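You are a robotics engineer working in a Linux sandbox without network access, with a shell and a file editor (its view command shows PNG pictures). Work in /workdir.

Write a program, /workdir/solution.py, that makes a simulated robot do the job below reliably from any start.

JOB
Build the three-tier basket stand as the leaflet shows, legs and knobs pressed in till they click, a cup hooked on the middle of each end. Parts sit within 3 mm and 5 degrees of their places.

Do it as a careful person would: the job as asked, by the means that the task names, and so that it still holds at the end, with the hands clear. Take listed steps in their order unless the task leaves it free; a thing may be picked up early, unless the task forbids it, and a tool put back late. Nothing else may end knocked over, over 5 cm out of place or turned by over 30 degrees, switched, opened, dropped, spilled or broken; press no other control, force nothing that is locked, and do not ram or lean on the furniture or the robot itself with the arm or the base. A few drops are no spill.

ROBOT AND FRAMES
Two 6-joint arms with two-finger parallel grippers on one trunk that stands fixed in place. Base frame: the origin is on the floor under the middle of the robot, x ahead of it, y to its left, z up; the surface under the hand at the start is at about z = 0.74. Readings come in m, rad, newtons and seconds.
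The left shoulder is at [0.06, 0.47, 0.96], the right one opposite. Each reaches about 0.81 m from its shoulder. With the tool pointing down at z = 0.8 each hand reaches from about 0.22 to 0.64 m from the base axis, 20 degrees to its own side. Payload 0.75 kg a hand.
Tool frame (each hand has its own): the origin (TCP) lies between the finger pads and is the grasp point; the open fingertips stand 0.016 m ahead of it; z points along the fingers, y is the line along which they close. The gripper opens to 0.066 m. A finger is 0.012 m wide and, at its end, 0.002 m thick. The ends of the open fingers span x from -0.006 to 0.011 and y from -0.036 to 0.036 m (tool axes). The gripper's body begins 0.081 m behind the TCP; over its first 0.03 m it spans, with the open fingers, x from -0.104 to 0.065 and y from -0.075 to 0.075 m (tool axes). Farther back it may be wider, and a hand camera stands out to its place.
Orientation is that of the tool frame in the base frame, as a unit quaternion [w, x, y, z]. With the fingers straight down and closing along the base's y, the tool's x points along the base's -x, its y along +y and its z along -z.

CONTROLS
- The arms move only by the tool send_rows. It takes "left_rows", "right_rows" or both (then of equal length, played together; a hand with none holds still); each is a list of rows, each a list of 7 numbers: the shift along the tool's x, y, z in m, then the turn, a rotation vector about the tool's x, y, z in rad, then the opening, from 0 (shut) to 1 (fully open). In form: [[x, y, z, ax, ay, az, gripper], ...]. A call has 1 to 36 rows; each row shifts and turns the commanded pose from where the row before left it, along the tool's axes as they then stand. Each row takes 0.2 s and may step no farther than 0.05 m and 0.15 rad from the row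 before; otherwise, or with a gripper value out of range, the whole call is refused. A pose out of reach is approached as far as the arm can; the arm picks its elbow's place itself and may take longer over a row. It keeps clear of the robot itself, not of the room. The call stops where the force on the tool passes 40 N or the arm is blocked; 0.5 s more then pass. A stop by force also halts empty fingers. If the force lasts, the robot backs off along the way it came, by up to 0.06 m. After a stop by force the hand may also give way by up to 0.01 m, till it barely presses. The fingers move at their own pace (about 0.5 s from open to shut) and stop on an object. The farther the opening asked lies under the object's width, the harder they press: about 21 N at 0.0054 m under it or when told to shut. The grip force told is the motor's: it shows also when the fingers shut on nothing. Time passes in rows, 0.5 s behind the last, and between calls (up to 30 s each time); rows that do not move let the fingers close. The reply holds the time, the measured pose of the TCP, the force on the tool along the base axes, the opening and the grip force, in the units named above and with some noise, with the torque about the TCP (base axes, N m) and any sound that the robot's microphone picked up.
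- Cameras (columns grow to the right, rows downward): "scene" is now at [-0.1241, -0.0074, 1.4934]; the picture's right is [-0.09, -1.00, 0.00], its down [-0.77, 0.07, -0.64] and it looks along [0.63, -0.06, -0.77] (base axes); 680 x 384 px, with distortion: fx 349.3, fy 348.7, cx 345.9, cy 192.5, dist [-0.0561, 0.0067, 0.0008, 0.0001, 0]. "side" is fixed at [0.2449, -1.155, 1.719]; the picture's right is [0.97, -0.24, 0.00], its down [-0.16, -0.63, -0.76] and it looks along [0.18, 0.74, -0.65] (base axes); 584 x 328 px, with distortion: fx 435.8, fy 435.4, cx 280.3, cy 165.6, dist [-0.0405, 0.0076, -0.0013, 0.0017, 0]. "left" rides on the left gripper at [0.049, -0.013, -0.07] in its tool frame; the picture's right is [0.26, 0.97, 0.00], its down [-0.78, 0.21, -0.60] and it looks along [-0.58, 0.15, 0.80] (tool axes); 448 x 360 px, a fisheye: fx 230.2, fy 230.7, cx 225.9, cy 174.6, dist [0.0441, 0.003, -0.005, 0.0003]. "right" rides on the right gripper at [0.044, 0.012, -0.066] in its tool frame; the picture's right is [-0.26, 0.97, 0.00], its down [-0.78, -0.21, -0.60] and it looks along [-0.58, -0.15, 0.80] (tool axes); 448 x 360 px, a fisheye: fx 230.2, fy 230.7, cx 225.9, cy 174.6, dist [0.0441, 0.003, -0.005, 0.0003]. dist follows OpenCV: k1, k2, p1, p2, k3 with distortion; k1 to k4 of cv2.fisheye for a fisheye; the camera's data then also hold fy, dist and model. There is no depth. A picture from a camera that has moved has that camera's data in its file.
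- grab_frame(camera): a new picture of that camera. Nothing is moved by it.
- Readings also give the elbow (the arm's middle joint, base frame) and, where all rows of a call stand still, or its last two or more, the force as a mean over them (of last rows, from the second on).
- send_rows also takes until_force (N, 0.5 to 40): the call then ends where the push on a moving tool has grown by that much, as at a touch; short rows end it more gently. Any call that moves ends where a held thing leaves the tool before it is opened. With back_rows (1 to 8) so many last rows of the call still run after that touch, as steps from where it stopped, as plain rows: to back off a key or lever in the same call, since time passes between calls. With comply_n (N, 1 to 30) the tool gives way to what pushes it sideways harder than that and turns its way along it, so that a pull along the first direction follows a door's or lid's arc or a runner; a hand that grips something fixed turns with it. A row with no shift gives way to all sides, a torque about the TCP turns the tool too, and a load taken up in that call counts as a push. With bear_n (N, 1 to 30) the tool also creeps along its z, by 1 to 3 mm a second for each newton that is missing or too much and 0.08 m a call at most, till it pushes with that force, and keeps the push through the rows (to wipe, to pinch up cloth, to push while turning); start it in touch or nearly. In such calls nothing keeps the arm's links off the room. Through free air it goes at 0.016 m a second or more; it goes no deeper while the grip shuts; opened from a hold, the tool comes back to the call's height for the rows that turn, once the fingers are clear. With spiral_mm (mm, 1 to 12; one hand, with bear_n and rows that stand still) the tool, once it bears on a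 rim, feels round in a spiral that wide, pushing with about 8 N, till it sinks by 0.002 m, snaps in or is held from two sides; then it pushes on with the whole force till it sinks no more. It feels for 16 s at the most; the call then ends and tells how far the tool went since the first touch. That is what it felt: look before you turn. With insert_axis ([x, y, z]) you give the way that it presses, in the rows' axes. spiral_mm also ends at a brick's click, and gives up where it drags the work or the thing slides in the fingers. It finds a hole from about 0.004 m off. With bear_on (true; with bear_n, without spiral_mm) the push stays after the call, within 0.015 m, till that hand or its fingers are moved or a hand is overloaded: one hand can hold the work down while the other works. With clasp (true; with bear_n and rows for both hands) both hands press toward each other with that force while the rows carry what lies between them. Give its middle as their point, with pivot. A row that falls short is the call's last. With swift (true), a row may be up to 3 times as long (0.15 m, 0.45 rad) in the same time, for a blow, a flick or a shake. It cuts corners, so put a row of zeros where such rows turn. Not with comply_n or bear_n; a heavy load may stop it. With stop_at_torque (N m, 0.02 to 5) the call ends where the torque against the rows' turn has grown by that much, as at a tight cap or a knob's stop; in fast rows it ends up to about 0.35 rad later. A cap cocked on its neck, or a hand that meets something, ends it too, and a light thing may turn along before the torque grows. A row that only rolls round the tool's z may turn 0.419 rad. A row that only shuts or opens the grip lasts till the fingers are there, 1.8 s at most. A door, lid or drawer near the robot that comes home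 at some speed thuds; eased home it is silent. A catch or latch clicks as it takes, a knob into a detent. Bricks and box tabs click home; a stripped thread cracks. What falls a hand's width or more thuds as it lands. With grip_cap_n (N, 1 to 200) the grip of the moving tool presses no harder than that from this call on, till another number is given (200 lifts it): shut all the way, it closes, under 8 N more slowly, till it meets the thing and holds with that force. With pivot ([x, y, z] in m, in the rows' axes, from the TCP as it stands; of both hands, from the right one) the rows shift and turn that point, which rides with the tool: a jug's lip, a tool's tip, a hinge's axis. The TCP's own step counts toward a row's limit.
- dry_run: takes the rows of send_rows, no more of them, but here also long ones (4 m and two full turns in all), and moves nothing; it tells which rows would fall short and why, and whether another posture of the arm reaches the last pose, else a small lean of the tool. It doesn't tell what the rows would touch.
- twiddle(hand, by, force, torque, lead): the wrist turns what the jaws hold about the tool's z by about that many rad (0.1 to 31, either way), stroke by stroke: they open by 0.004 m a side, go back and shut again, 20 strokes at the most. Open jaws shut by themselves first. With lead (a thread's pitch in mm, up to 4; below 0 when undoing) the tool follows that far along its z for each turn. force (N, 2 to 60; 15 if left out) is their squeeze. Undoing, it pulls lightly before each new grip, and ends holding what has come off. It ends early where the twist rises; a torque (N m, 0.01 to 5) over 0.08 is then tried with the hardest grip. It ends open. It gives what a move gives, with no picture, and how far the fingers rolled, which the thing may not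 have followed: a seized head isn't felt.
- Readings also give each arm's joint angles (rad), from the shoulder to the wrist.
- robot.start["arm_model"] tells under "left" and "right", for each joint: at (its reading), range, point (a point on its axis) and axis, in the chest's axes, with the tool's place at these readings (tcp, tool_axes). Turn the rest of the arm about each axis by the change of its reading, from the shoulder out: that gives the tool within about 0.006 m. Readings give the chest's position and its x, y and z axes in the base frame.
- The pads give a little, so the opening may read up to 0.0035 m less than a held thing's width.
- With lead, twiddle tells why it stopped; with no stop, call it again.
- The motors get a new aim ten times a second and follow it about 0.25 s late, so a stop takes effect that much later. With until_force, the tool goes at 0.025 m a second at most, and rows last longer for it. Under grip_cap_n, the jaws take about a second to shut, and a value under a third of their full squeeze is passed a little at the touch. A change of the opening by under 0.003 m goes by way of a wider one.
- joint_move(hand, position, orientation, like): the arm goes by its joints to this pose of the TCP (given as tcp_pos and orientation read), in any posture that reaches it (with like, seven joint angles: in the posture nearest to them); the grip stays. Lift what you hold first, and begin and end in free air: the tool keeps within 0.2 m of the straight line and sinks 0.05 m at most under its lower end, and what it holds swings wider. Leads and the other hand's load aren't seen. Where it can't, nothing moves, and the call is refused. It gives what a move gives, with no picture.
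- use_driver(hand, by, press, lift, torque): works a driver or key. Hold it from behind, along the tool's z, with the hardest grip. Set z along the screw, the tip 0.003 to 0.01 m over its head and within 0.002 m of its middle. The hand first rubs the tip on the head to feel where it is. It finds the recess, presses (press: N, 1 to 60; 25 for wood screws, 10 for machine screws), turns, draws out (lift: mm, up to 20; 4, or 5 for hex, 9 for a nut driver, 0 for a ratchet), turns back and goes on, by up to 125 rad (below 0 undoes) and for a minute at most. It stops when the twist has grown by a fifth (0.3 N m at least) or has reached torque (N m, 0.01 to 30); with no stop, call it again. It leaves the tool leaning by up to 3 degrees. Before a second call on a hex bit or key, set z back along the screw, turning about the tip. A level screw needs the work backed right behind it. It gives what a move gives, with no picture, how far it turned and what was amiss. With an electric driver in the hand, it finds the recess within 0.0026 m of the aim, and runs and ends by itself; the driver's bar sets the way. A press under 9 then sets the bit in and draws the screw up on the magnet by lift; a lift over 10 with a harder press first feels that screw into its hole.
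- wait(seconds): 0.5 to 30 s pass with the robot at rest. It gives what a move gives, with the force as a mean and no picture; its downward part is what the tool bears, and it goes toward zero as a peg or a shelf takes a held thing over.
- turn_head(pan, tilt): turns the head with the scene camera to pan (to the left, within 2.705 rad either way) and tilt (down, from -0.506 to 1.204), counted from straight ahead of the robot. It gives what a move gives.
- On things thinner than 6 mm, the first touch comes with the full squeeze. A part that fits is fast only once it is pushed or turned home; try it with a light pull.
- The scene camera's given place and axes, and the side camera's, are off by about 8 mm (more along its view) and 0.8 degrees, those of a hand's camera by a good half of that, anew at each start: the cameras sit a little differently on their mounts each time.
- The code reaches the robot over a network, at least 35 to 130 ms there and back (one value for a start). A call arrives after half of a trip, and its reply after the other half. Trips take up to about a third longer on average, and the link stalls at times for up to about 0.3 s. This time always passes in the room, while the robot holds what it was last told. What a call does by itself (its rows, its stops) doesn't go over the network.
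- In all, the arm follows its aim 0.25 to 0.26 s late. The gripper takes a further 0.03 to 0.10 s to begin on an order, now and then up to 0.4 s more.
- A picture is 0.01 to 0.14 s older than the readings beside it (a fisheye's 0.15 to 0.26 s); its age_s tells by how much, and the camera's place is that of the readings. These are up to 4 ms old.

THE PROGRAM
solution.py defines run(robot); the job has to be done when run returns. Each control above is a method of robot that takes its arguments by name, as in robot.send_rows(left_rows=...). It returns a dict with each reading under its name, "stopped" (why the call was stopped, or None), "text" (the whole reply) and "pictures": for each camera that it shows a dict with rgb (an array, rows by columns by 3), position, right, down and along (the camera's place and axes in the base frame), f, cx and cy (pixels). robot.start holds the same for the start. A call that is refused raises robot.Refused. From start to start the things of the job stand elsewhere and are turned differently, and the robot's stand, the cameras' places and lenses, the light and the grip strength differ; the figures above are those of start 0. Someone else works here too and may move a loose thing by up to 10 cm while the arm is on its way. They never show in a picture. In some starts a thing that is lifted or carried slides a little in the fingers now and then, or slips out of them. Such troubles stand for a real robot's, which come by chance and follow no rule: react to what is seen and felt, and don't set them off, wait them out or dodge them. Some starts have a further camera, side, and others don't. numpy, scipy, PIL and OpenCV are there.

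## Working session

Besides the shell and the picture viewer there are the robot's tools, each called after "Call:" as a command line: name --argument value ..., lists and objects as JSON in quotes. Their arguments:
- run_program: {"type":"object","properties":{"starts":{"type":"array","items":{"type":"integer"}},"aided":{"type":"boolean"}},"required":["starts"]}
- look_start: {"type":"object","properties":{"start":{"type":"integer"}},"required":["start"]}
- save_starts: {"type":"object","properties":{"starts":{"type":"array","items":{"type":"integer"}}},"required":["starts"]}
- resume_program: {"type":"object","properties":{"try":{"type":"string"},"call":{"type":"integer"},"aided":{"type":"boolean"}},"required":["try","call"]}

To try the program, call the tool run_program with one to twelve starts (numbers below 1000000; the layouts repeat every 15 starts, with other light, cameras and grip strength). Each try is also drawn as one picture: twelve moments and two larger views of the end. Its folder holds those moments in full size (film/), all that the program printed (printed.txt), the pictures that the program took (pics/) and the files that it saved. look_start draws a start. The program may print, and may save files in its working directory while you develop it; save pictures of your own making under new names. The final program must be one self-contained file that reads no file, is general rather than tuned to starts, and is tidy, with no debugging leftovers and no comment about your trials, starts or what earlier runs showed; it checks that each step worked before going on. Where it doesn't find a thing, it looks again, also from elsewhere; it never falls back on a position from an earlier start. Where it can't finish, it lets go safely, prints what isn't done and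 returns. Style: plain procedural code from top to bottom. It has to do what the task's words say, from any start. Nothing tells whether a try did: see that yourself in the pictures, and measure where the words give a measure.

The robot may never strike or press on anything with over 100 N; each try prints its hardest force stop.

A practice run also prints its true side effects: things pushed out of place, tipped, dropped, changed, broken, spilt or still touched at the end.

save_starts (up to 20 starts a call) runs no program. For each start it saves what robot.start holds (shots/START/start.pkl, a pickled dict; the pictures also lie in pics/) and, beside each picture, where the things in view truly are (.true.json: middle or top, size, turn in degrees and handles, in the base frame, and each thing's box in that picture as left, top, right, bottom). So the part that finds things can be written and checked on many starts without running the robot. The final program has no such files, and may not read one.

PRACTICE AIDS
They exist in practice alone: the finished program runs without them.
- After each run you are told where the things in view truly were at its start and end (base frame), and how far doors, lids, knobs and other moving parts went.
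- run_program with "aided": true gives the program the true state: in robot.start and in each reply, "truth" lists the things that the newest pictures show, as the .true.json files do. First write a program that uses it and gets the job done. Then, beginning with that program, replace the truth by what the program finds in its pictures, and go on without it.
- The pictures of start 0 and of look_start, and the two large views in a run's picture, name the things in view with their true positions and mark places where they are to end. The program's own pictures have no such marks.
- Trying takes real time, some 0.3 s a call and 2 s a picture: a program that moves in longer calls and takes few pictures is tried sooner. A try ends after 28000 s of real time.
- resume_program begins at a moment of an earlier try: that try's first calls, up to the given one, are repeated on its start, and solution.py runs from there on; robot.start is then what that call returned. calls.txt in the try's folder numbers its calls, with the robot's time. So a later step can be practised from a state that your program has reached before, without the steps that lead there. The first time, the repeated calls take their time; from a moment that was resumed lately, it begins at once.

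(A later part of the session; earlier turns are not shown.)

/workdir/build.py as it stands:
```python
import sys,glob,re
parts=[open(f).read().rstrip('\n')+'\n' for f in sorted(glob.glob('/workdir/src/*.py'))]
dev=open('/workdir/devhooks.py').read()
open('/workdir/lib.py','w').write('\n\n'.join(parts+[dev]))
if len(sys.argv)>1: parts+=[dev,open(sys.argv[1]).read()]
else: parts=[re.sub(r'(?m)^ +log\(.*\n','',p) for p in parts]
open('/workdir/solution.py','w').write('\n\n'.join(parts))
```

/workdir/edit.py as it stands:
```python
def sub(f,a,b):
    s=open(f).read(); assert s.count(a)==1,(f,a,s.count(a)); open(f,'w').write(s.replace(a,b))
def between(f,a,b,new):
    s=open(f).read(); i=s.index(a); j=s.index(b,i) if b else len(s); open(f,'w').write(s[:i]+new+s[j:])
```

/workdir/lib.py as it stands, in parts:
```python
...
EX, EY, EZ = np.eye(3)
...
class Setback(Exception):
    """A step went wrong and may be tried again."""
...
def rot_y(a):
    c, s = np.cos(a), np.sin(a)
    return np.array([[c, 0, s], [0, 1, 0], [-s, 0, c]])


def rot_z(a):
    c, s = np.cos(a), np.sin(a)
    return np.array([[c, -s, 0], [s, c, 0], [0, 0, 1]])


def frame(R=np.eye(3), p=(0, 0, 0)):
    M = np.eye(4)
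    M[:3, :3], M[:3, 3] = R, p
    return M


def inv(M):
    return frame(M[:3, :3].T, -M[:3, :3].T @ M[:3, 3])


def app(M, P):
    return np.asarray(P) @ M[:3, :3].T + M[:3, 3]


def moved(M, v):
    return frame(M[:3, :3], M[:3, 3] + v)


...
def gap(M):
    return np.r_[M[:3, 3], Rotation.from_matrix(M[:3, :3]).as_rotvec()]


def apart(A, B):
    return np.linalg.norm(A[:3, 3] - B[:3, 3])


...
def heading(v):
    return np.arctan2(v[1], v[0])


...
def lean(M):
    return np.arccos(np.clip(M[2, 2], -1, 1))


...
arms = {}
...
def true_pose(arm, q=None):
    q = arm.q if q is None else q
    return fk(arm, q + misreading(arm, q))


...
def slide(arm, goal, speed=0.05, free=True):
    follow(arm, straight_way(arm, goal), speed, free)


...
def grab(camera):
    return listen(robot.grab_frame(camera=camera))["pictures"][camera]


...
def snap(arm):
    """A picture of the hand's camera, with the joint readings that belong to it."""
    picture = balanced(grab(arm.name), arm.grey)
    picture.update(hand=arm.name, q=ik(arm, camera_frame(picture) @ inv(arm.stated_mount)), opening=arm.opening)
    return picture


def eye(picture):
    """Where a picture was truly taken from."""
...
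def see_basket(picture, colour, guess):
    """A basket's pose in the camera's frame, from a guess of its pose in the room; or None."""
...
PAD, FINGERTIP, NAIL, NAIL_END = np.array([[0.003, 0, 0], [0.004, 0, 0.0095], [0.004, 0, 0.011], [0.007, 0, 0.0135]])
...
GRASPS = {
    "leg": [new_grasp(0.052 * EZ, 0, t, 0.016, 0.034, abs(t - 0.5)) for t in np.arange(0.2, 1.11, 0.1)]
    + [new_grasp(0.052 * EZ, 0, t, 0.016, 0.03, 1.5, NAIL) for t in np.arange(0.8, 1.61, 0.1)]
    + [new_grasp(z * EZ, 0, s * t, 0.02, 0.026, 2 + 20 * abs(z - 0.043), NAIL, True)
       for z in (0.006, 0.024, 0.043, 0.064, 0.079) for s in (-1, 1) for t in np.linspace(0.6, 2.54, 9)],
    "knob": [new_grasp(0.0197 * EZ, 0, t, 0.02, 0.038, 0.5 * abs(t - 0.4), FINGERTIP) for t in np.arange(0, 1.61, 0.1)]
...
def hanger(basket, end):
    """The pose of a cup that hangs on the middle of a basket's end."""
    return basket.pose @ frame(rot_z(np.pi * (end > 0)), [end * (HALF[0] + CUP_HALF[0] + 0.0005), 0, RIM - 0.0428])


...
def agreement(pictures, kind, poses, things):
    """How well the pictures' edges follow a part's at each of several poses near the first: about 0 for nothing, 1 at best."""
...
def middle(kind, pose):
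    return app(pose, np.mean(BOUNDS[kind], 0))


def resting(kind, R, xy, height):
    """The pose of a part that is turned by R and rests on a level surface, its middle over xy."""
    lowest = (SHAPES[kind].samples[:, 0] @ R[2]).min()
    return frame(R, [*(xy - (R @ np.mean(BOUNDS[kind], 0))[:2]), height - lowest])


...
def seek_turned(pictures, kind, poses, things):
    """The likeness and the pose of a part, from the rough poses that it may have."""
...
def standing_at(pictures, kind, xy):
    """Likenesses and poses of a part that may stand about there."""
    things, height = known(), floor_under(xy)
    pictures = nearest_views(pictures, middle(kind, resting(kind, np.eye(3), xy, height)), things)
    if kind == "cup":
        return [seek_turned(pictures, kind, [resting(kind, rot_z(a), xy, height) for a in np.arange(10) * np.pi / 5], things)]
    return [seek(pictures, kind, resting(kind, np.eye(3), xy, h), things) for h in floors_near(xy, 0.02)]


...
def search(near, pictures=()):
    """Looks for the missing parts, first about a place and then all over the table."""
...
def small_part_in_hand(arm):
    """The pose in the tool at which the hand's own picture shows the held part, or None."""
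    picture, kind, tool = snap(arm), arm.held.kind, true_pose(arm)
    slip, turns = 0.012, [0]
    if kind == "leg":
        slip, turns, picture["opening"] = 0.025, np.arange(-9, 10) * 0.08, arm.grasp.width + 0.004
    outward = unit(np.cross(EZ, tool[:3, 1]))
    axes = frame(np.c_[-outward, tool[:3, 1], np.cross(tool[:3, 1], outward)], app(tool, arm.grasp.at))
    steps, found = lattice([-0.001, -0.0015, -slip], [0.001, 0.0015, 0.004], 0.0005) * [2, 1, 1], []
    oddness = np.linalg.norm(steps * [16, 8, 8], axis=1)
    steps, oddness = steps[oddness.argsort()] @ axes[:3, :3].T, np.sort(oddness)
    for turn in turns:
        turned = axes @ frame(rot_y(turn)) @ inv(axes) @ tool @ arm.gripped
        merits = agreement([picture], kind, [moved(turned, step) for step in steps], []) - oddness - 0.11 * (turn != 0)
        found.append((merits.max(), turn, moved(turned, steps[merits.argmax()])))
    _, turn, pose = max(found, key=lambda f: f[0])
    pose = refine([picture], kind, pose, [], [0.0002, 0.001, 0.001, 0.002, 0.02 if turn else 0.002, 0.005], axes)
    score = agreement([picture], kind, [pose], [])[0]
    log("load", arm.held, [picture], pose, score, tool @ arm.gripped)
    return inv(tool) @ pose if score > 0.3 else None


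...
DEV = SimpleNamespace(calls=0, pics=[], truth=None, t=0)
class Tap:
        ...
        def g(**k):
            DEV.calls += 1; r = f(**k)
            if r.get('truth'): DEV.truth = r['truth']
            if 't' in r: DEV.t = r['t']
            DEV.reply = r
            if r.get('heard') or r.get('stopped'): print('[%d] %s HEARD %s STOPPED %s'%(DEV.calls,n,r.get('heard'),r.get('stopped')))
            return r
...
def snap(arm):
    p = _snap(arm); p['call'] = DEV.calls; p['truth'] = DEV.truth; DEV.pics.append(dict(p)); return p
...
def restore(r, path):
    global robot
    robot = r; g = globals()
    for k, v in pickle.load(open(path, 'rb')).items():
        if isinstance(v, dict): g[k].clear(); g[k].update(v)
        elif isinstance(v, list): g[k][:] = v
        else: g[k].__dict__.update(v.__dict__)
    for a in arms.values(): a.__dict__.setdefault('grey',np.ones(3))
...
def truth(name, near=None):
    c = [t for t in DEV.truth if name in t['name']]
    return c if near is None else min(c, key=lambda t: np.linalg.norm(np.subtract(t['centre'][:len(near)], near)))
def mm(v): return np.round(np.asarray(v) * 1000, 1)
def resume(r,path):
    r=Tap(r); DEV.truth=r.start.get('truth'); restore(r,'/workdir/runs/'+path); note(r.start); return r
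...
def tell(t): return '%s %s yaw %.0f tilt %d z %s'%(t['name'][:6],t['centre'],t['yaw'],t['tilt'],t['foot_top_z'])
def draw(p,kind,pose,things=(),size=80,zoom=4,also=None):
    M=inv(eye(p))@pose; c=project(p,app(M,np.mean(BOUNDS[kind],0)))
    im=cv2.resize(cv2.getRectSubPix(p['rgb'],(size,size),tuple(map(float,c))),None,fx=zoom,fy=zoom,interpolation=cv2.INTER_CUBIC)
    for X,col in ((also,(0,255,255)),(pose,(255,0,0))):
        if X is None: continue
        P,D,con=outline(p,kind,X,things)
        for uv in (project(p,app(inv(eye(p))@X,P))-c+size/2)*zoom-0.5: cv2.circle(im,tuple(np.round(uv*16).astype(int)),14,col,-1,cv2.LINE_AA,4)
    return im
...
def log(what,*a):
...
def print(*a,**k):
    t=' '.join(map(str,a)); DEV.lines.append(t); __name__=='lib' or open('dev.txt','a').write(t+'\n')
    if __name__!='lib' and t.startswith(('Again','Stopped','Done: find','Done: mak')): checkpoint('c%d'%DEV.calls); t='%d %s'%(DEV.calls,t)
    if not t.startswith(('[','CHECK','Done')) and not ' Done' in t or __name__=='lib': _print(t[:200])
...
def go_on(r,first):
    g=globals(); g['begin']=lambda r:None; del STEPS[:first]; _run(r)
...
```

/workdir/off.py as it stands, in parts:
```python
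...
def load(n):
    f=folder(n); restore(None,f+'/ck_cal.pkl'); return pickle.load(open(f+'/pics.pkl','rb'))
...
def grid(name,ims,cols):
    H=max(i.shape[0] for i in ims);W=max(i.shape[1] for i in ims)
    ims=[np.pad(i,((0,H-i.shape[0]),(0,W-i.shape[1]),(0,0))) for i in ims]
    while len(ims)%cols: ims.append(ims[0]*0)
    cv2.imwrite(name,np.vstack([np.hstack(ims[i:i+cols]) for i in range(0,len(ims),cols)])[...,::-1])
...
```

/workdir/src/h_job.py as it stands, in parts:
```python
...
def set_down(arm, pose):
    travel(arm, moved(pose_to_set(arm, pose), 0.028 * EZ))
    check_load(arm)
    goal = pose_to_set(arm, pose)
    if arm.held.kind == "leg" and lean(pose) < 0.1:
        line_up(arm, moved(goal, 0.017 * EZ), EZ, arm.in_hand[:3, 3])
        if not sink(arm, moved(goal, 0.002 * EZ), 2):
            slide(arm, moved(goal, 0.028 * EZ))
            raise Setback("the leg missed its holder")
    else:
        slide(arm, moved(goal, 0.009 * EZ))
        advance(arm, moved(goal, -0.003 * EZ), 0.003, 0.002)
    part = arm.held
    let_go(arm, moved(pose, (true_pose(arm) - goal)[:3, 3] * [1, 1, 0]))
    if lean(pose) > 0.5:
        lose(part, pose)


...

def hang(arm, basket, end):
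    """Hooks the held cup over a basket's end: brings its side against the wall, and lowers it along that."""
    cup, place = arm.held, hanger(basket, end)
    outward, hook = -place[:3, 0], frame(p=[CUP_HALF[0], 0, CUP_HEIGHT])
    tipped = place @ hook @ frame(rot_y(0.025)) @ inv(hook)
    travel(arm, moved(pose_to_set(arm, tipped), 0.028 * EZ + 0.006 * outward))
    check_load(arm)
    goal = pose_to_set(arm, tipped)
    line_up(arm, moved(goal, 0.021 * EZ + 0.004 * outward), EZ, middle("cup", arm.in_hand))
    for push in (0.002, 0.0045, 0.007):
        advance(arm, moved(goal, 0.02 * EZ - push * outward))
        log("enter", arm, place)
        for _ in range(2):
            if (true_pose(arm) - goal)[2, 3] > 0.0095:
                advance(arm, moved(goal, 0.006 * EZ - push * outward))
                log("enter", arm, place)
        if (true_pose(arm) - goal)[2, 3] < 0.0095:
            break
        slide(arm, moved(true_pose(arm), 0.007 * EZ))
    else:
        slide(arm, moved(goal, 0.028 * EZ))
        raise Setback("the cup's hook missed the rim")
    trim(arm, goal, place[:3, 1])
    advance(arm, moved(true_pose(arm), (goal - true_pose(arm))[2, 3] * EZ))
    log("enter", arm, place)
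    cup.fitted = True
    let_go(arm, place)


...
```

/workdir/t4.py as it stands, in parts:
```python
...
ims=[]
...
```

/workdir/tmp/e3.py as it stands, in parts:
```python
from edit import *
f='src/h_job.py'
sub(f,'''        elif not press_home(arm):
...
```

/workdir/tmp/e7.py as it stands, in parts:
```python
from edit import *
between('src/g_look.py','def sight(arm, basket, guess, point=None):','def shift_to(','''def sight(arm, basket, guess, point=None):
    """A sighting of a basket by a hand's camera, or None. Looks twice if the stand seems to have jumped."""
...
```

```bash
cd /workdir && cat > tmp/e1.py <<'E'
from edit import *
sub('src/g_look.py','''        return [seek_turned(pictures, kind, [resting(kind, rot_z(a), xy, height) for a in np.arange(10) * np.pi / 5], things)]
''','''        first = seek_turned(pictures, kind, [resting(kind, rot_z(a), xy, height) for a in np.arange(10) * np.pi / 5], things)
        upright = resting(kind, rot_z(heading(first[1][:3, 0])), middle(kind, first[1])[:2], height)
        return [max(first, seek_turned(pictures, kind, [upright], things), key=lambda found: found[0])]
''')
sub('src/h_job.py','''    slip, turns = 0.012, [0]
    if kind == "leg":
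        slip, turns, picture["opening"] = 0.025, np.arange(-9, 10) * 0.08, arm.grasp.width + 0.004
''','''    slip, turns = 0.012, [0] if kind == "knob" else np.arange(-9, 10) * 0.08
    if kind == "leg":
        slip, picture["opening"] = 0.025, arm.grasp.width + 0.004
''')
E
PYTHONPATH=. python3 tmp/e1.py && python3 build.py && sed -n 1,14p t_hand.py && cat > t_cuphand.py <<'E'
from off import *
import lib as L, re, multiprocessing as mp
def one(f):
    out=[]
    t=open(f+'/dev.txt').read(); ck=[c for c in re.findall(r'CHECKPOINT (\S+)',t) if os.path.exists(f+'/ck_%s.pkl'%c)]
    lines={int(m.group(1)):m.group(0) for m in re.finditer(r'\[(\d+)\] load cup.*',t)}
    if not ck or not lines: return out
    try: logs=pickle.load(open(f+'/log.pkl','rb')); restore(None,f+'/ck_%s.pkl'%ck[-1])
    except Exception as e: return out
    L.log=lambda *a:None
    for e in logs:
        if e['what']!='load' or e['kind']!='cup' or e['call'] not in lines: continue
        m=re.search(r'true (\[.*\]) tilt (\d+)/(\d+)',lines[e['call']])
        if not m: continue
        p=e['pic']; a=arms[p['hand']]; a.q=p['q']; T=true_pose(a)
        a.held=SimpleNamespace(kind='cup'); at=min((PAD,FINGERTIP),key=lambda x:min(np.linalg.norm(g.pose[:3,3]-(inv(e['old'])@T)[:3,3])+(g.at is not x and not np.allclose(g.at,x)) for g in GRASPS['cup']))
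        a.grasp=SimpleNamespace(at=at,width=0.05); L.snap=lambda arm:dict(p); row=[f[5:],e['call'],int(m.group(2)),int(m.group(3))]
        axes=frame(p=at)
        for fake in (0,0.55,-0.4):
            a.gripped=axes@frame(rot_y(fake))@inv(axes)@inv(T)@e['old']
            pose=small_part_in_hand(a)
            row.append(None if pose is None else (round(np.degrees(lean(T@pose))),round(np.degrees(np.linalg.norm(gap(inv(e['pose'])@T@pose)[3:]))),round(1000*apart(T@pose@frame(p=[.02,0,.04]),e['pose']@frame(p=[.02,0,.04])),1)))
        out.append(row)
    return out
if __name__=='__main__':
    F=[f for f in sorted(glob.glob('runs/0[4-7]*_start*')) if os.path.exists(f+'/log.pkl') and os.path.exists(f+'/dev.txt') and 'load cup' in open(f+'/dev.txt').read()]
    with mp.Pool(2,maxtasksperchild=1) as P: R=sum(P.map(one,F[-26:],1),[])
    print(len(F),len(R))
    for r in R:
        if any(x is None or x[1]>3 or x[2]>2 for x in r[4:]): print(r)
    for j in (4,5,6): e=np.array([abs(r[j][0]-r[2]) if r[j] else 99 for r in R]); print([(e>x).sum() for x in (3,5,8)])
    e=np.array([abs(r[3]-r[2]) for r in R]); print('logged',[(e>x).sum() for x in (3,5,8)])
E
time timeout 500 python3 t_cuphand.py
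```

```text
from off import *
import lib as L
restore(None,glob.glob('runs/055_start96/ck_knob3.pkl')[0])
D=pickle.load(open('tmp/hand.pkl','rb'))
def setup(o):
    p=dict(o['pic']); p['rgb']=cv2.imdecode(p['rgb'],1); p['eye']=o['eye']; arms[p['hand']].mount=o['mount']; return p
if __name__=='__main__':
    S=[o for o in D if o['tilt'] is not None and 4<=o['tilt']<85 and lean(o['old'])<0.3]
    ims=[]
    for o in S:
        p=setup(o); im=draw(p,'leg',o['old'],size=250,zoom=1); im=cv2.resize(im,(330,330)); cv2.putText(im,'%s %d t%d'%(o['run'][:3]+o['run'][9:],o['call'],o['tilt']),(5,15),0,0.55,(255,255,0),2); ims.append(im)
    print(len(ims)); grid('tmp/a.png',ims,5)
58 54
['056_start102', 783, 90, 83, (83, 0, np.float64(0.0)), (91, 8, np.float64(5.4)), (90, 7, np.float64(5.2))]
['056_start102', 785, 98, 74, (75, 0, np.float64(0.0)), (79, 5, np.float64(3.1)), (72, 3, np.float64(1.8))]
['056_start103', 631, 1, 1, (34, 32, np.float64(9.1)), (33, 31, np.float64(2.4)), (22, 23, np.float64(10.2))]
['056_start105', 662, 0, 3, (4, 0, np.float64(0.0)), (1, 4, np.float64(1.1)), (1, 4, np.float64(1.2))]
['056_start105', 664, 4, 0, (0, 0, np.float64(0.0)), (4, 4, np.float64(1.8)), (4, 4, np.float64(1.7))]
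['056_start105', 683, 0, 0, (0, 0, np.float64(0.0)), (9, 9, np.float64(6.6)), (1, 0, np.float64(0.2))]
['056_start105', 758, 105, 75, (75, 0, np.float64(0.0)), (69, 7, np.float64(2.4)), (68, 7, np.float64(2.3))]
['056_start110', 576, 11, 13, (14, 0, np.float64(0.0)), (10, 4, np.float64(2.0)), (10, 4, np.float64(1.1))]
['056_start110', 578, 2, 0, (0, 0, np.float64(0.0)), (3, 4, np.float64(1.1)), (3, 4, np.float64(1.6))]
['057_start107', 185, 0, 4, (5, 0, np.float64(0.0)), (1, 4, np.float64(3.4)), (5, 1, np.float64(0.2))]
['075_start159', 630, 0, 14, (3, 17, np.float64(4.6)), (4, 12, np.float64(2.1)), (3, 17, np.float64(4.6))]
['075_start159', 632, 13, 1, (15, 17, np.float64(6.0)), (8, 10, np.float64(3.1)), (15, 17, np.float64(6.0))]
[np.int64(7), np.int64(4), np.int64(3)]
[np.int64(6), np.int64(4), np.int64(4)]
[np.int64(4), np.int64(3), np.int64(3)]
logged [np.int64(7), np.int64(5), np.int64(4)]
real	0m29.138s
user	0m49.496s
sys	0m5.435s
```

```bash
cd /workdir && grep -n "^\[6[0-9][0-9]\]\|Again" runs/056_start103/dev.txt | grep -v "advance\|lineup" | cut -c1-160 | tail -24; cat > t_c2.py <<'E'
from off import *
import lib as L, re
f='runs/056_start103'; t=open(f+'/dev.txt').read(); ck=[c for c in re.findall(r'CHECKPOINT (\S+)',t) if os.path.exists(f+'/ck_%s.pkl'%c)]
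logs=pickle.load(open(f+'/log.pkl','rb')); restore(None,f+'/ck_%s.pkl'%ck[-1]); ims=[]
for e in logs:
    if e['what']=='load' and e['kind']=='cup':
        p=e['pic']; a=arms[p['hand']]; a.q=p['q']; T=true_pose(a); a.held=SimpleNamespace(kind='cup'); a.grasp=SimpleNamespace(at=FINGERTIP,width=0.05); L.snap=lambda arm:dict(p)
        a.gripped=inv(T)@e['old']; pose=small_part_in_hand(a); print(e['call'],e['score'],agreement([p],'cup',[T@pose,e['pose']],[]))
        ims.append(draw(p,'cup',T@pose,size=220,zoom=2,also=e['pose']))
grid('tmp/a.png',ims,3)
E
python3 t_c2.py
```

```text
241:Again, since the right arm was stopped: test drop.
280:Again, since the left arm was stopped: test drop.
385:Again, since the left arm was stopped: stopped in row 14 (left hand): the held thing left the tool; the commanded pose is now the measured one.
426:Again, since the cup isn't where it was.
429:[604] found cup 0.85[ 602. -292.  741.]/2 0.85[ 602. -292.  741.]/2 0.82[ 601. -293.  784.]/179
430:[606] plan cup at [ 602.4 -292.4  740.7] right cost 0.56 tilt 0.4
431:[608] relocate cup 0.82 [  0.6   0.4  -0.8   3.4  -2.5 -10.2]
438:[615] grip 49.0 [ 0.4 -0.5  0. ]
439:[617] load cup 0.74 [-0.5 -0.5 -1.4  2.   3.5  0.2] true [-3.  -2.5 -1.2] tilt 0/2
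440:[619] load cup 0.75 [ 0.2  0.2 -2.2  3.3  4.7  4.8] true [-1.1 -3.4 -0.5] tilt 4/1
445:Again, since the right arm was stopped: test drop.
447:[631] load cup 0.40 [ 6.7  0.2 10.5  2.7  1.6  5.7] true [-1.  -2.3 -3.9] tilt 1/1
453:[636] enter [ 0.6 -0.8 19.8] F[-3.  -3.4 -1.2] set()
457:[639] enter [ 0.6 -0.5  6.5] F[ 1.8 -0.4  1.5] set()
461:[641] enter [ 1.4 -0.2  5.2] F[-0.1 -3.6 11.3] set()
462:[647] hung 1 0.87 [-0.4 -2.4  1.1 -0.2 -6.6  0.3] true [-115.2   -3.1    7. ]
463:[649] hung 1 0.82 [ 0.8 -2.6  1.  -0.3 -3.8 -0.3] true [-115.2   -3.1    7. ]
464:[649] hung 2 0.87 [ -0.3  -2.4   2.3  -0.7 -13.2   0.3] true [-115.2   -3.1    7. ]
472:[661] hung 1 0.86 [-0.3 -0.   1.3 -0.1 -8.2  0.4] true [-115.6   -1.1    7. ]
473:[663] hung 1 0.83 [ 0.3  0.2  1.5  0.1 -5.2  0.3] true [-115.6   -1.1    7. ]
474:[663] hung 2 0.87 [ -0.2   0.2   2.3   0.5 -14.8   0.6] true [-115.6   -1.1    7. ]
476:[663] done cup
[0] load cup 0.76 [-1.   0.1 -0.3  4.2 -1.3  5.6]
526 0.7564084635867075 [0.8 0.8]
[0] load cup 0.77 [-0.4  0.1 -1.  -2.  -3.5 -7.3]
557 0.7671934486724588 [0.8 0.8]
[0] load cup 0.76 [  0.1  -0.3  -1.2  -1.7  -3.9 -10.6]
559 0.7588852161126178 [0.8 0.8]
[0] load cup 0.74 [-0.5 -0.5 -1.4  2.1  3.4  0.6]
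617 0.7424907230632379 [0.7 0.7]
[0] load cup 0.75 [ 0.2  0.2 -2.2  3.3  4.3  5. ]
619 0.7510290533814659 [0.8 0.8]
[0] load cup 0.61 [ 17.5  -1.5  -2.7  -0.  669.2  -1.4]
631 0.4042945745490329 [0.6 0.5]
```

View /workdir/tmp/a.png

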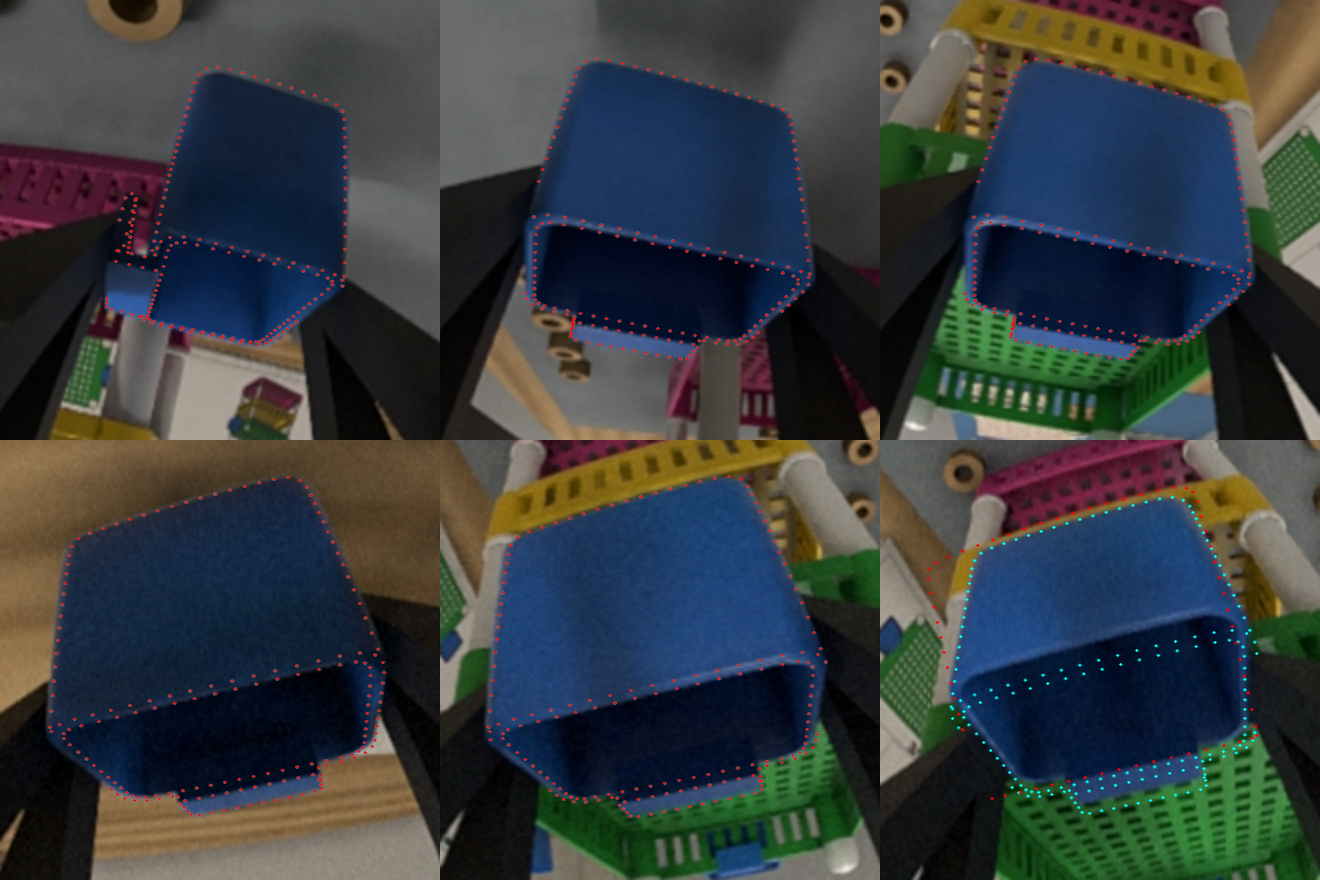

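```bash
cd /workdir && cat > tmp/e2.py <<'E'
from edit import *
sub('src/h_job.py','''    slip, turns = 0.012, [0] if kind == "knob" else np.arange(-9, 10) * 0.08
    if kind == "leg":
        slip, picture["opening"] = 0.025, arm.grasp.width + 0.004
''','''    slip, turns = (0.012, [0]) if kind == "knob" else (0.025, np.arange(-9, 10) * 0.08)
    if kind == "leg":
        picture["opening"] = arm.grasp.width + 0.004
''')
sub('src/h_job.py','''def hang(arm, basket, end):
''','''def is_lifted(arm, basket, point):
    """Whether the hand's picture shows a point of a basket above its place."""
    sighting = see_basket(snap(arm), basket.colour, basket.pose)
    log("lifted", None if sighting is None else (sighting.count, mm(app(eye(sighting.picture) @ sighting.pose @ inv(basket.pose), point) - point)))
    if sighting is None or sighting.count[0] < 15:
        return False
    return app(eye(sighting.picture) @ sighting.pose @ inv(basket.pose), point)[2] > point[2] + 0.005


def hang(arm, basket, end):
''')
sub('src/h_job.py','''    else:
        slide(arm, moved(goal, 0.028 * EZ))
        raise Setback("the cup's hook missed the rim")
''','''    else:
        slide(arm, moved(true_pose(arm), 0.005 * EZ))
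        if not is_lifted(arm, basket, app(place, hook[:3, 3])):
            slide(arm, moved(goal, 0.028 * EZ))
            raise Setback("the cup's hook missed the rim")
''')
E
PYTHONPATH=. python3 tmp/e2.py && python3 build.py && timeout 500 python3 t_cuphand.py | tail -16; grep -n "PEG_LENGTH" src/*.py | head -2; grep -l "missed the rim" runs/*/printed.txt runs/*/dev.txt; grep CHECKPOINT runs/075_start163/dev.txt | tail -4; grep -n "plan cup" runs/075_start163/dev.txt
cat > exp23.py <<'E'
def test(r):
    r=resume(r,'075_start163/ck_c549.pkl'); g=globals()
    real_hang, real_check = hang, check_load
    S=SimpleNamespace(fake=[0.55],on=False)
    def fake_hang(arm,basket,end):
        S.on=bool(S.fake); real_hang(arm,basket,end)
        grab('scene'); print('AFTER',DEV.calls,[tell(t) for t in truth('cup')+truth('green')])
    def fake_check(arm):
        ok=real_check(arm)
        if S.on:
            S.on=False; axes=frame(p=arm.grasp.at); arm.in_hand=axes@frame(rot_y(S.fake.pop(0)))@inv(axes)@arm.in_hand; print('FAKE',DEV.calls)
        return ok
    g.update(hang=fake_hang,check_load=fake_check)
    go_on(r,8)
E
python3 build.py exp23.py
```

```text
['056_start102', 783, 90, 83, (83, 0, np.float64(0.0)), (91, 8, np.float64(5.4)), (90, 7, np.float64(5.2))]
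['056_start102', 785, 98, 74, (75, 0, np.float64(0.0)), (79, 5, np.float64(3.1)), (72, 3, np.float64(1.8))]
['056_start103', 631, 1, 1, (3, 4, np.float64(2.5)), (3, 4, np.float64(2.4)), (3, 4, np.float64(2.5))]
['056_start105', 662, 0, 3, (4, 0, np.float64(0.0)), (1, 4, np.float64(1.1)), (1, 4, np.float64(1.2))]
['056_start105', 664, 4, 0, (0, 0, np.float64(0.0)), (4, 4, np.float64(1.8)), (4, 4, np.float64(1.7))]
['056_start105', 683, 0, 0, (0, 0, np.float64(0.0)), (9, 9, np.float64(6.6)), (1, 0, np.float64(0.2))]
['056_start105', 758, 105, 75, (75, 0, np.float64(0.0)), (69, 7, np.float64(2.4)), (68, 7, np.float64(2.3))]
['056_start110', 576, 11, 13, (14, 0, np.float64(0.0)), (10, 4, np.float64(2.0)), (10, 4, np.float64(1.1))]
['056_start110', 578, 2, 0, (0, 0, np.float64(0.0)), (3, 4, np.float64(1.1)), (3, 4, np.float64(1.6))]
['057_start107', 185, 0, 4, (5, 0, np.float64(0.0)), (1, 4, np.float64(3.4)), (5, 1, np.float64(0.2))]
['075_start159', 630, 0, 14, (3, 17, np.float64(4.6)), (4, 12, np.float64(2.1)), (3, 17, np.float64(4.6))]
['075_start159', 632, 13, 1, (15, 17, np.float64(6.0)), (8, 10, np.float64(3.1)), (15, 17, np.float64(6.0))]
[np.int64(6), np.int64(3), np.int64(2)]
[np.int64(5), np.int64(3), np.int64(3)]
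[np.int64(3), np.int64(2), np.int64(2)]
logged [np.int64(7), np.int64(5), np.int64(4)]
src/e_plan.py:3:LEG_LENGTH, PEG_LENGTH, TIER = 0.086, 0.012, 0.095
src/e_plan.py:314:    return basket.pose @ frame(p=TUBES[corner] - PEG_LENGTH * EZ)
runs/032_start16/printed.txt
runs/032_start19/printed.txt
runs/074_start163/printed.txt
runs/032_start16/dev.txt
runs/032_start19/dev.txt
CHECKPOINT knob4 call 489 t 789.3 cpu 77
CHECKPOINT cup1 call 542 t 869.0 cpu 81
CHECKPOINT c549 call 549 t 885.2 cpu 82
CHECKPOINT cup2 call 618 t 1009.4 cpu 95
360:[493] plan cup at [333.5  55.3 749.4] left cost 1.62 tilt 0.7
404:[546] plan cup at [ 592.5 -382.9  750.4] right cost 0.90 tilt 0.4
410:[568] plan cup at [ 580.8 -383.8  746.1] right cost 1.40 tilt 0.0
```

Call:
resume_program --try "075_start163" --call 549 --aided true

```text
start 163: the program ran to its end; ended at 1017 s after 68 calls; force stops 0; side effects: none; picture: runs/078_start163/film.png
truly, at the start (base frame, m): yellow tier basket middle [0.35, 0.224, 0.766], turned 77.0 degrees; green tier basket middle [0.367, -0.376, 0.766], turned 88.0 degrees; hook-on cup middle [0.58, -0.388, 0.768], turned 71.0 degrees; hook-on cup middle [0.334, 0.051, 0.771], turned 79.0 degrees; push-in leg middle [0.515, 0.085, 0.793], turned -90.0 degrees; push-in leg middle [0.515, 0.132, 0.793], turned -90.0 degrees; push-in leg middle [0.515, 0.179, 0.793], turned -90.0 degrees; push-in leg middle [0.515, 0.226, 0.793], turned -90.0 degrees; push-in leg middle [0.515, -0.205, 0.793], turned -90.0 degrees; push-in leg middle [0.515, -0.252, 0.793], turned -90.0 degrees; push-in leg middle [0.515, -0.299, 0.793], turned -90.0 degrees; push-in leg middle [0.515, -0.346, 0.793], turned -90.0 degrees; corner knob middle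 [0.351, -0.04, 0.764], turned 127.0 degrees; corner knob middle [0.246, -0.226, 0.755], turned 84.0 degrees; corner knob middle [0.25, -0.267, 0.755], turned 85.0 degrees; corner knob middle [0.27, -0.182, 0.764], turned -80.0 degrees
truly, at the end (base frame, m): yellow tier basket middle [0.45, -0.06, 0.862], turned -91.0 degrees; green tier basket middle [0.45, -0.059, 0.957], turned -91.0 degrees; hook-on cup middle [0.45, -0.174, 0.955], turned -91.0 degrees; hook-on cup middle [0.451, 0.056, 0.955], turned 89.0 degrees; push-in leg middle [0.511, 0.03, 0.815], turned -51.0 degrees; push-in leg middle [0.39, 0.031, 0.815], turned -61.0 degrees; push-in leg middle [0.511, 0.03, 0.91], turned 170.0 degrees; push-in leg middle [0.39, 0.031, 0.91], turned -140.0 degrees; push-in leg middle [0.509, -0.151, 0.815], turned -10.0 degrees; push-in leg middle [0.388, -0.15, 0.815], turned -130.0 degrees; push-in leg middle [0.388, -0.15, 0.91], turned -30.0 degrees; push-in leg middle [0.509, -0.151, 0.91], turned -141.0 degrees; corner knob middle [0.511, 0.031, 0.978], turned 107.0 degrees; corner knob middle [0.389, -0.149, 0.978], turned 54.0 degrees; corner knob middle [0.51, -0.15, 0.978], turned -76.0 degrees; corner knob middle [0.39, 0.032, 0.978], turned -150.0 degrees
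FAKE 34
AFTER 48 ['hook-o [0.451, -0.174, 0.955] yaw -91 tilt 1 z [0.932, 0.978]', 'hook-o [0.451, 0.056, 0.955] yaw 89 tilt 1 z [0.932, 0.978]', 'green  [0.45, -0.059, 0.957] yaw -91 tilt 0 z [0.939, 0.974]'
end call 68 t 1016.7 cpu 15 MB 175
```

```bash
cd /workdir; grep -v "advance" runs/078_start163/dev.txt | cut -c1-170 | sed -n 1,50p
```

```text
[9] found cup 0.82[ 581. -383.  746.]/11 0.72[ 590. -384.  786.]/167 0.64[ 481. -688.  747.]/15 0.17[ 540. -690.  757.]/28
[17] found cup 0.80[ 582. -383.  746.]/11 0.76[ 582. -383.  745.]/9 0.69[ 590. -382.  786.]/170
[19] plan cup at [ 581.5 -383.1  746.1] right cost 1.35 tilt 0.0
[22] relocate cup 0.83 [-1.1 -0.7  1.4 -6.4  5.  10.1]
[23] lineup [ 1.5 -0.2  1.1] F[ 1. -0.  1.]
[24] lineup [ 1.4 -0.7  3.5] F[1. 1. 0.]
[30] grip 41.6 [0.1 0.4 1.9]
[32] load cup 0.76 [-0.5  0.3 -0.9 -1.6 -3.2 -1.5] true [-2.2 -0.6 -1.6] tilt 12/11
[34] load cup 0.77 [-2.3 -0.1 -0.4 -2.1 -2.8 -1.2] true [-1.3 -2.9 -0.6] tilt 2/1
FAKE 34
[35] lineup [ 0.6  0.6 -0.8] F[4. 0. 1.]
[36] lineup [ 0.6 -1.2  0.8] F[2. 0. 0.]
[37] lineup [ 0.3 -0.6  1. ] F[1. 1. 1.]
[39] enter [-0.5  0.1 18.8] F[-1.7 -4.6 -0.8] set()
[42] enter [0.3 0.7 9.4] F[-1.7 -2.1  5. ] set()
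[42] lineup [ 0.1 -0.1 -0. ] F[-3. -1.  5.]
[44] enter [3.2 1.4 8.9] F[-3.6 -3.5 11.6] set()
AFTER 48 ['hook-o [0.451, -0.174, 0.955] yaw -91 tilt 1 z [0.932, 0.978]', 'hook-o [0.451, 0.056, 0.955] yaw 89 tilt 1 z [0.932, 0.978]', 'green  [0.45, -0.059, 0.957] ya
[51] hung 1 0.87 [-0.4 -2.3  1.3  0.4 -5.4 -0.3] true [-115.   -3.    7.]
[53] hung 1 0.80 [ 0.9 -2.9  0.8 -0.1 -8.7  0.4] true [-115.   -3.    7.]
[53] hung 2 0.85 [ -0.2  -2.6   1.8   0.1 -13.3   1. ] true [-115.   -3.    7.]
[55] lineup [ 0.1  0.4 -0.6] F[1. 0. 1.]
[56] lineup [-0.1 -1.   0.5] F[ 1. -0.  2.]
[60] lineup [ 0.2 -0.1 -0. ] F[ 0. -1.  0.]
[65] hung 1 0.86 [-0.4 -0.7  0.9 -0.3 -3.9 -0.5] true [-115.   -2.    7.]
[67] hung 1 0.82 [ 0.8 -1.2  1.2 -0.8 -8.5 -0.1] true [-115.   -2.    7.]
[67] hung 2 0.86 [ -0.2  -1.    2.   -1.5 -13.5  -0.6] true [-115.   -2.    7.]
CHECKPOINT cup2 call 67 t 1012.2 cpu 15
[67] done cup
Done: the second cup.
end call 68 t 1016.7 cpu 15 MB 175
```

```bash
cd /workdir && sed -i 's/fake=\[0.55\]/fake=[-0.6]/' exp23.py && python3 build.py exp23.py
```

```text
(no output)
```

Call:
resume_program --try "075_start163" --call 549 --aided true

```text
start 163: the program ran to its end; ended at 1048 s after 87 calls; force stops 0; side effects: none; picture: runs/079_start163/film.png
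truly, at the start (base frame, m): yellow tier basket middle [0.35, 0.224, 0.766], turned 77.0 degrees; green tier basket middle [0.367, -0.376, 0.766], turned 88.0 degrees; hook-on cup middle [0.58, -0.388, 0.768], turned 71.0 degrees; hook-on cup middle [0.334, 0.051, 0.771], turned 79.0 degrees; push-in leg middle [0.515, 0.085, 0.793], turned -90.0 degrees; push-in leg middle [0.515, 0.132, 0.793], turned -90.0 degrees; push-in leg middle [0.515, 0.179, 0.793], turned -90.0 degrees; push-in leg middle [0.515, 0.226, 0.793], turned -90.0 degrees; push-in leg middle [0.515, -0.205, 0.793], turned -90.0 degrees; push-in leg middle [0.515, -0.252, 0.793], turned -90.0 degrees; push-in leg middle [0.515, -0.299, 0.793], turned -90.0 degrees; push-in leg middle [0.515, -0.346, 0.793], turned -90.0 degrees; corner knob middle [0.351, -0.04, 0.764], turned 127.0 degrees; corner knob middle [0.246, -0.226, 0.755], turned 84.0 degrees; corner knob middle [0.25, -0.267, 0.755], turned 85.0 degrees; corner knob middle [0.27, -0.182, 0.764], turned -80.0 degrees
truly, at the end (base frame, m): yellow tier basket middle [0.45, -0.059, 0.862], turned -90.0 degrees; green tier basket middle [0.45, -0.059, 0.957], turned -90.0 degrees; hook-on cup middle [0.45, -0.174, 0.955], turned -90.0 degrees; hook-on cup middle [0.451, 0.056, 0.955], turned 90.0 degrees; push-in leg middle [0.511, 0.03, 0.815], turned -50.0 degrees; push-in leg middle [0.39, 0.031, 0.815], turned -60.0 degrees; push-in leg middle [0.511, 0.031, 0.91], turned 170.0 degrees; push-in leg middle [0.39, 0.031, 0.91], turned -140.0 degrees; push-in leg middle [0.389, -0.15, 0.815], turned -130.0 degrees; push-in leg middle [0.389, -0.15, 0.91], turned -30.0 degrees; corner knob middle [0.511, 0.031, 0.978], turned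 107.0 degrees; corner knob middle [0.389, -0.149, 0.978], turned 54.0 degrees; corner knob middle [0.51, -0.15, 0.978], turned -75.0 degrees; corner knob middle [0.39, 0.032, 0.978], turned -150.0 degrees
FAKE 34
34 Again, since the right hand can't bring the cup there.
AFTER 81 ['hook-o [0.45, -0.174, 0.955] yaw -90 tilt 1 z [0.932, 0.978]', 'hook-o [0.451, 0.056, 0.955] yaw 90 tilt 1 z [0.932, 0.978]', 'green  [0.45, -0.059, 0.957] yaw -90 tilt 0 z [0.939, 0.974]']
end call 87 t 1048.1 cpu 19 MB 175
```

```bash
cd /workdir; grep -v "advance" $(ls -d runs/*_start163 | tail -1)/dev.txt | cut -c1-190 | sed -n '8,60p'
```

```text
[32] load cup 0.77 [-0.4  0.3  0.1 -1.3 -3.1  1.7] true [-2.5 -0.7 -1.3] tilt 12/12
[34] load cup 0.78 [-1.6  0.3  0.4 -1.9 -3.2  0.4] true [-1.9 -3.2 -0.3] tilt 2/1
FAKE 34
Again, since the right hand can't bring the cup there.
CHECKPOINT c34 call 34 t 963.4 cpu 13
[37] relay cup by right cost 0.09 tilt 0.6 to [ 451.2 -385.8  747.9] lean 0.0
[39] load cup 0.78 [-1.2  0.8  0.2 -3.9 -1.9  4.6] true [-2.9 -1.1  0.1] tilt 35/34
[47] plan cup at [ 452.2 -386.   747.9] right cost 0.46 tilt 0.0
[50] relocate cup 0.81 [  0.9  -0.7  -0.9   1.4  -7.1 -25.3]
[51] lineup [1.7 0.8 1.2] F[1. 1. 2.]
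[52] lineup [ 0.1 -0.8 -0.6] F[1. 1. 1.]
[58] grip 41.9 [ 0.4 -0.4  0.1]
[60] load cup 0.74 [-0.   0.9 -1.1 -2.5 -1.   1.1] true [-4.  -1.3  1.1] tilt 0/0
[62] load cup 0.70 [-0.1 -0.2 -1.4 -1.5 -2.2  1.8] true [-1.3 -2.3  0.6] tilt 2/1
[63] lineup [-0.8 -1.1  0.1] F[-6.  0. -2.]
[64] lineup [0.  1.  0.1] F[-0. -1.  1.]
[65] lineup [-0.8  0.7 -1.6] F[-4. -0. -0.]
[66] lineup [-0.2  0.6 -0.5] F[ 5. -0.  0.]
[68] enter [ 0.6 -1.4 20.5] F[-4.7 -3.7 -1.9] set()
[72] enter [ 1.8 -0.1  9.9] F[ 1.6 -0.8  2.4] set()
[72] lineup [ 1.3 -1.  -0. ] F[ 1. -2.  2.]
[73] lineup [ 0.5 -0.4 -0. ] F[ 6. -1. -1.]
[74] lineup [ 0.4 -0.3 -0. ] F[ 5.  1. -0.]
[77] enter [ 1.2 -0.6  1.4] F[1.7 0.6 2.9] set()
AFTER 81 ['hook-o [0.45, -0.174, 0.955] yaw -90 tilt 1 z [0.932, 0.978]', 'hook-o [0.451, 0.056, 0.955] yaw 90 tilt 1 z [0.932, 0.978]', 'green  [0.45, -0.059, 0.957] yaw -90 tilt 0 z [0.939
[84] hung 1 0.87 [-0.7 -1.   1.8  0.9 -3.3 -0.4] true [-115.    0.    7.]
[86] hung 1 0.81 [ 0.6 -1.3  1.4  0.  -7.1  0.4] true [-115.    0.    7.]
[86] hung 2 0.86 [ -0.5  -1.2   2.5   0.4 -11.1   0.6] true [-115.    0.    7.]
CHECKPOINT cup2 call 86 t 1043.5 cpu 19
[86] done cup
Done: the second cup.
end call 87 t 1048.1 cpu 19 MB 175
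```

```bash
cd /workdir && cat > exp23.py <<'E'
def test(r):
    r=resume(r,'075_start163/ck_c549.pkl'); g=globals()
    real_hang, real_check = hang, check_load
    S=SimpleNamespace(fake=['out',0.68],on=False)
    def fake_hang(arm,basket,end):
        S.on=bool(S.fake); S.out=-hanger(basket,end)[:3,0]; real_hang(arm,basket,end)
        grab('scene'); print('AFTER',DEV.calls,[tell(t) for t in truth('cup')+truth('green')])
    def fake_check(arm):
        ok=real_check(arm)
        if S.on:
            S.on=False; axes=frame(p=arm.grasp.at); f=S.fake.pop(0); T=true_pose(arm)
            arm.in_hand=inv(T)@moved(T@arm.in_hand,-0.0095*S.out) if f=='out' else axes@frame(rot_y(f))@inv(axes)@arm.in_hand; print('FAKE',f,DEV.calls)
        return ok
    g.update(hang=fake_hang,check_load=fake_check)
    go_on(r,8)
E
python3 build.py exp23.py
```

```text
(no output)
```

Call:
resume_program --try "075_start163" --call 549 --aided true

```text
start 163: the program ran to its end; ended at 1118 s after 138 calls; force stops 0; side effects: none; picture: runs/080_start163/film.png
truly, at the start (base frame, m): yellow tier basket middle [0.35, 0.224, 0.766], turned 77.0 degrees; green tier basket middle [0.367, -0.376, 0.766], turned 88.0 degrees; hook-on cup middle [0.58, -0.388, 0.768], turned 71.0 degrees; hook-on cup middle [0.334, 0.051, 0.771], turned 79.0 degrees; push-in leg middle [0.515, 0.085, 0.793], turned -90.0 degrees; push-in leg middle [0.515, 0.132, 0.793], turned -90.0 degrees; push-in leg middle [0.515, 0.179, 0.793], turned -90.0 degrees; push-in leg middle [0.515, 0.226, 0.793], turned -90.0 degrees; push-in leg middle [0.515, -0.205, 0.793], turned -90.0 degrees; push-in leg middle [0.515, -0.252, 0.793], turned -90.0 degrees; push-in leg middle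 [0.515, -0.299, 0.793], turned -90.0 degrees; push-in leg middle [0.515, -0.346, 0.793], turned -90.0 degrees; corner knob middle [0.351, -0.04, 0.764], turned 127.0 degrees; corner knob middle [0.246, -0.226, 0.755], turned 84.0 degrees; corner knob middle [0.25, -0.267, 0.755], turned 85.0 degrees; corner knob middle [0.27, -0.182, 0.764], turned -80.0 degrees
truly, at the end (base frame, m): yellow tier basket middle [0.451, -0.055, 0.862], turned -90.0 degrees; green tier basket middle [0.451, -0.055, 0.957], turned -90.0 degrees; hook-on cup middle [0.451, -0.17, 0.955], turned -90.0 degrees; hook-on cup middle [0.451, 0.06, 0.955], turned 90.0 degrees; push-in leg middle [0.512, 0.035, 0.815], turned -50.0 degrees; push-in leg middle [0.391, 0.035, 0.815], turned -60.0 degrees; push-in leg middle [0.512, 0.035, 0.91], turned 170.0 degrees; push-in leg middle [0.391, 0.035, 0.91], turned -140.0 degrees; push-in leg middle [0.391, -0.146, 0.815], turned -130.0 degrees; push-in leg middle [0.391, -0.146, 0.91], turned -30.0 degrees; corner knob middle [0.512, 0.035, 0.978], turned 108.0 degrees; corner knob middle [0.391, -0.146, 0.978], turned 55.0 degrees; corner knob middle [0.512, -0.146, 0.978], turned -75.0 degrees; corner knob middle [0.391, 0.035, 0.978], turned -149.0 degrees
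FAKE out 33
61 Again, since the cup's hook missed the rim.
FAKE 0.68 66
97 Again, since the cup's hook missed the rim.
AFTER 116 ['hook-o [0.454, -0.17, 0.955] yaw -90 tilt 1 z [0.932, 0.978]', 'hook-o [0.451, 0.06, 0.955] yaw 90 tilt 1 z [0.932, 0.978]', 'green  [0.451, -0.055, 0.957] yaw -90 tilt 0 z [0.939, 0.974]'
end call 138 t 1117.6 cpu 19 MB 175
```

```bash
cd /workdir; grep -v "advance\|lineup" $(ls -d runs/*_start163 | tail -1)/dev.txt | cut -c1-190 | sed -n '6,60p'
```

```text
[31] load cup 0.75 [ 0.8  0.4 -2.2 -0.5 -1.6 -0.9] true [-2.5 -0.8 -1.1] tilt 11/11
[33] load cup 0.77 [-1.  -0.2 -2.7 -1.  -1.9 -3.1] true [-1.7 -2.3 -1. ] tilt 2/1
FAKE out 33
[37] enter [-1.1  0.1 20.4] F[-4.2 -4.  -1.6] set()
[40] enter [ 0.7  0.7 15.7] F[ 0.8  0.9 11.2] set()
[42] enter [ 1.   0.9 15.7] F[ 0.1 -1.  10.2] set()
[44] enter [ 0.2  3.5 21.5] F[-4.6 -4.4 -1.9] set()
[47] enter [ 1.   4.5 15.8] F[-1.7 -1.4  9.4] set()
[49] enter [ 1.3  4.8 15.9] F[ 0.3 -0.1 11.3] set()
[51] enter [ 0.1  5.4 20.3] F[-4.4 -3.4 -1.8] set()
[55] enter [ 1.7  6.9 14.1] F[ 2.9  1.1 13.3] set()
[57] enter [ 1.2  7.1 14.2] F[ 0.8  0.4 10.6] set()
[60] lifted ([64, 0, 0], array([ 0.6,  0.7, -0.5]))
Again, since the cup's hook missed the rim.
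CHECKPOINT c61 call 61 t 996.8 cpu 13
[66] load cup 0.78 [-1.1 -0.4 -1.7 -1.3 -1.3 -1.6] true [-2.3 -2.3  0.4] tilt 2/1
FAKE 0.68 66
[70] enter [ 1.  -0.2 21.8] F[-1.7 -3.7  0.5] set()
[74] enter [ 2.1 -0.3 11.6] F[-1.7 -2.5  7. ] set()
[76] enter [ 2.7 -0.5 11.8] F[-2.1 -4.   6.2] set()
[79] enter [-0.3  1.8 19.8] F[-1.4 -3.8 -1.8] set()
[82] enter [ 3.   1.4 11.8] F[-0.9 -3.3 10.3] set()
[84] enter [ 3.2  1.5 11.8] F[-0.8 -4.6  6.3] set()
[87] enter [ 1.6  4.7 20.2] F[-2.5 -5.  -1.6] set()
[91] enter [ 3.3  3.6 11.9] F[-0.6 -3.5  9.4] set()
[93] enter [ 3.2  3.4 11.9] F[-0.6 -2.7  7.2] set()
[96] lifted ([54, 0, 9], array([-0.1,  5.8,  0.7]))
Again, since the cup's hook missed the rim.
CHECKPOINT c97 call 97 t 1049.5 cpu 15
[102] load cup 0.76 [-0.6 -0.4 -1.2 -2.3  0.6  1.1] true [-2.  -3.  -0.9] tilt 38/39
[106] enter [ 0.7 -1.7 20.9] F[-4.8 -4.6 -1. ] set()
[110] enter [-0.2 -2.3  5.2] F[-1.  -3.   0.1] set()
[112] enter [ 1.4 -1.4  2.9] F[ 1.  -0.5  1. ] set()
AFTER 116 ['hook-o [0.454, -0.17, 0.955] yaw -90 tilt 1 z [0.932, 0.978]', 'hook-o [0.451, 0.06, 0.955] yaw 90 tilt 1 z [0.932, 0.978]', 'green  [0.451, -0.055, 0.957] yaw -90 tilt 0 z [0.93
[120] hung 1 0.87 [-0.6 -2.   1.4  0.6 -3.7  0. ] true [-115.   -3.    7.]
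[122] hung 1 0.80 [ 0.3 -2.3  1.7  0.2 -7.1  0.4] true [-115.   -3.    7.]
[122] hung 2 0.86 [ -0.4  -2.2   2.3  -0.3 -12.3  -0.3] true [-115.   -3.    7.]
[135] hung 1 0.87 [-0.4  0.3  0.8 -0.  -4.2 -0.3] true [-115.    0.    7.]
[137] hung 1 0.82 [ 0.7  0.1  1.2  0.3 -9.2  0.1] true [-115.    0.    7.]
[137] hung 2 0.86 [ -0.3   0.1   2.1  -0.5 -13.9   0.3] true [-115.    0.    7.]
CHECKPOINT cup2 call 137 t 1113.1 cpu 19
[137] done cup
Done: the second cup.
end call 138 t 1117.6 cpu 19 MB 175
```

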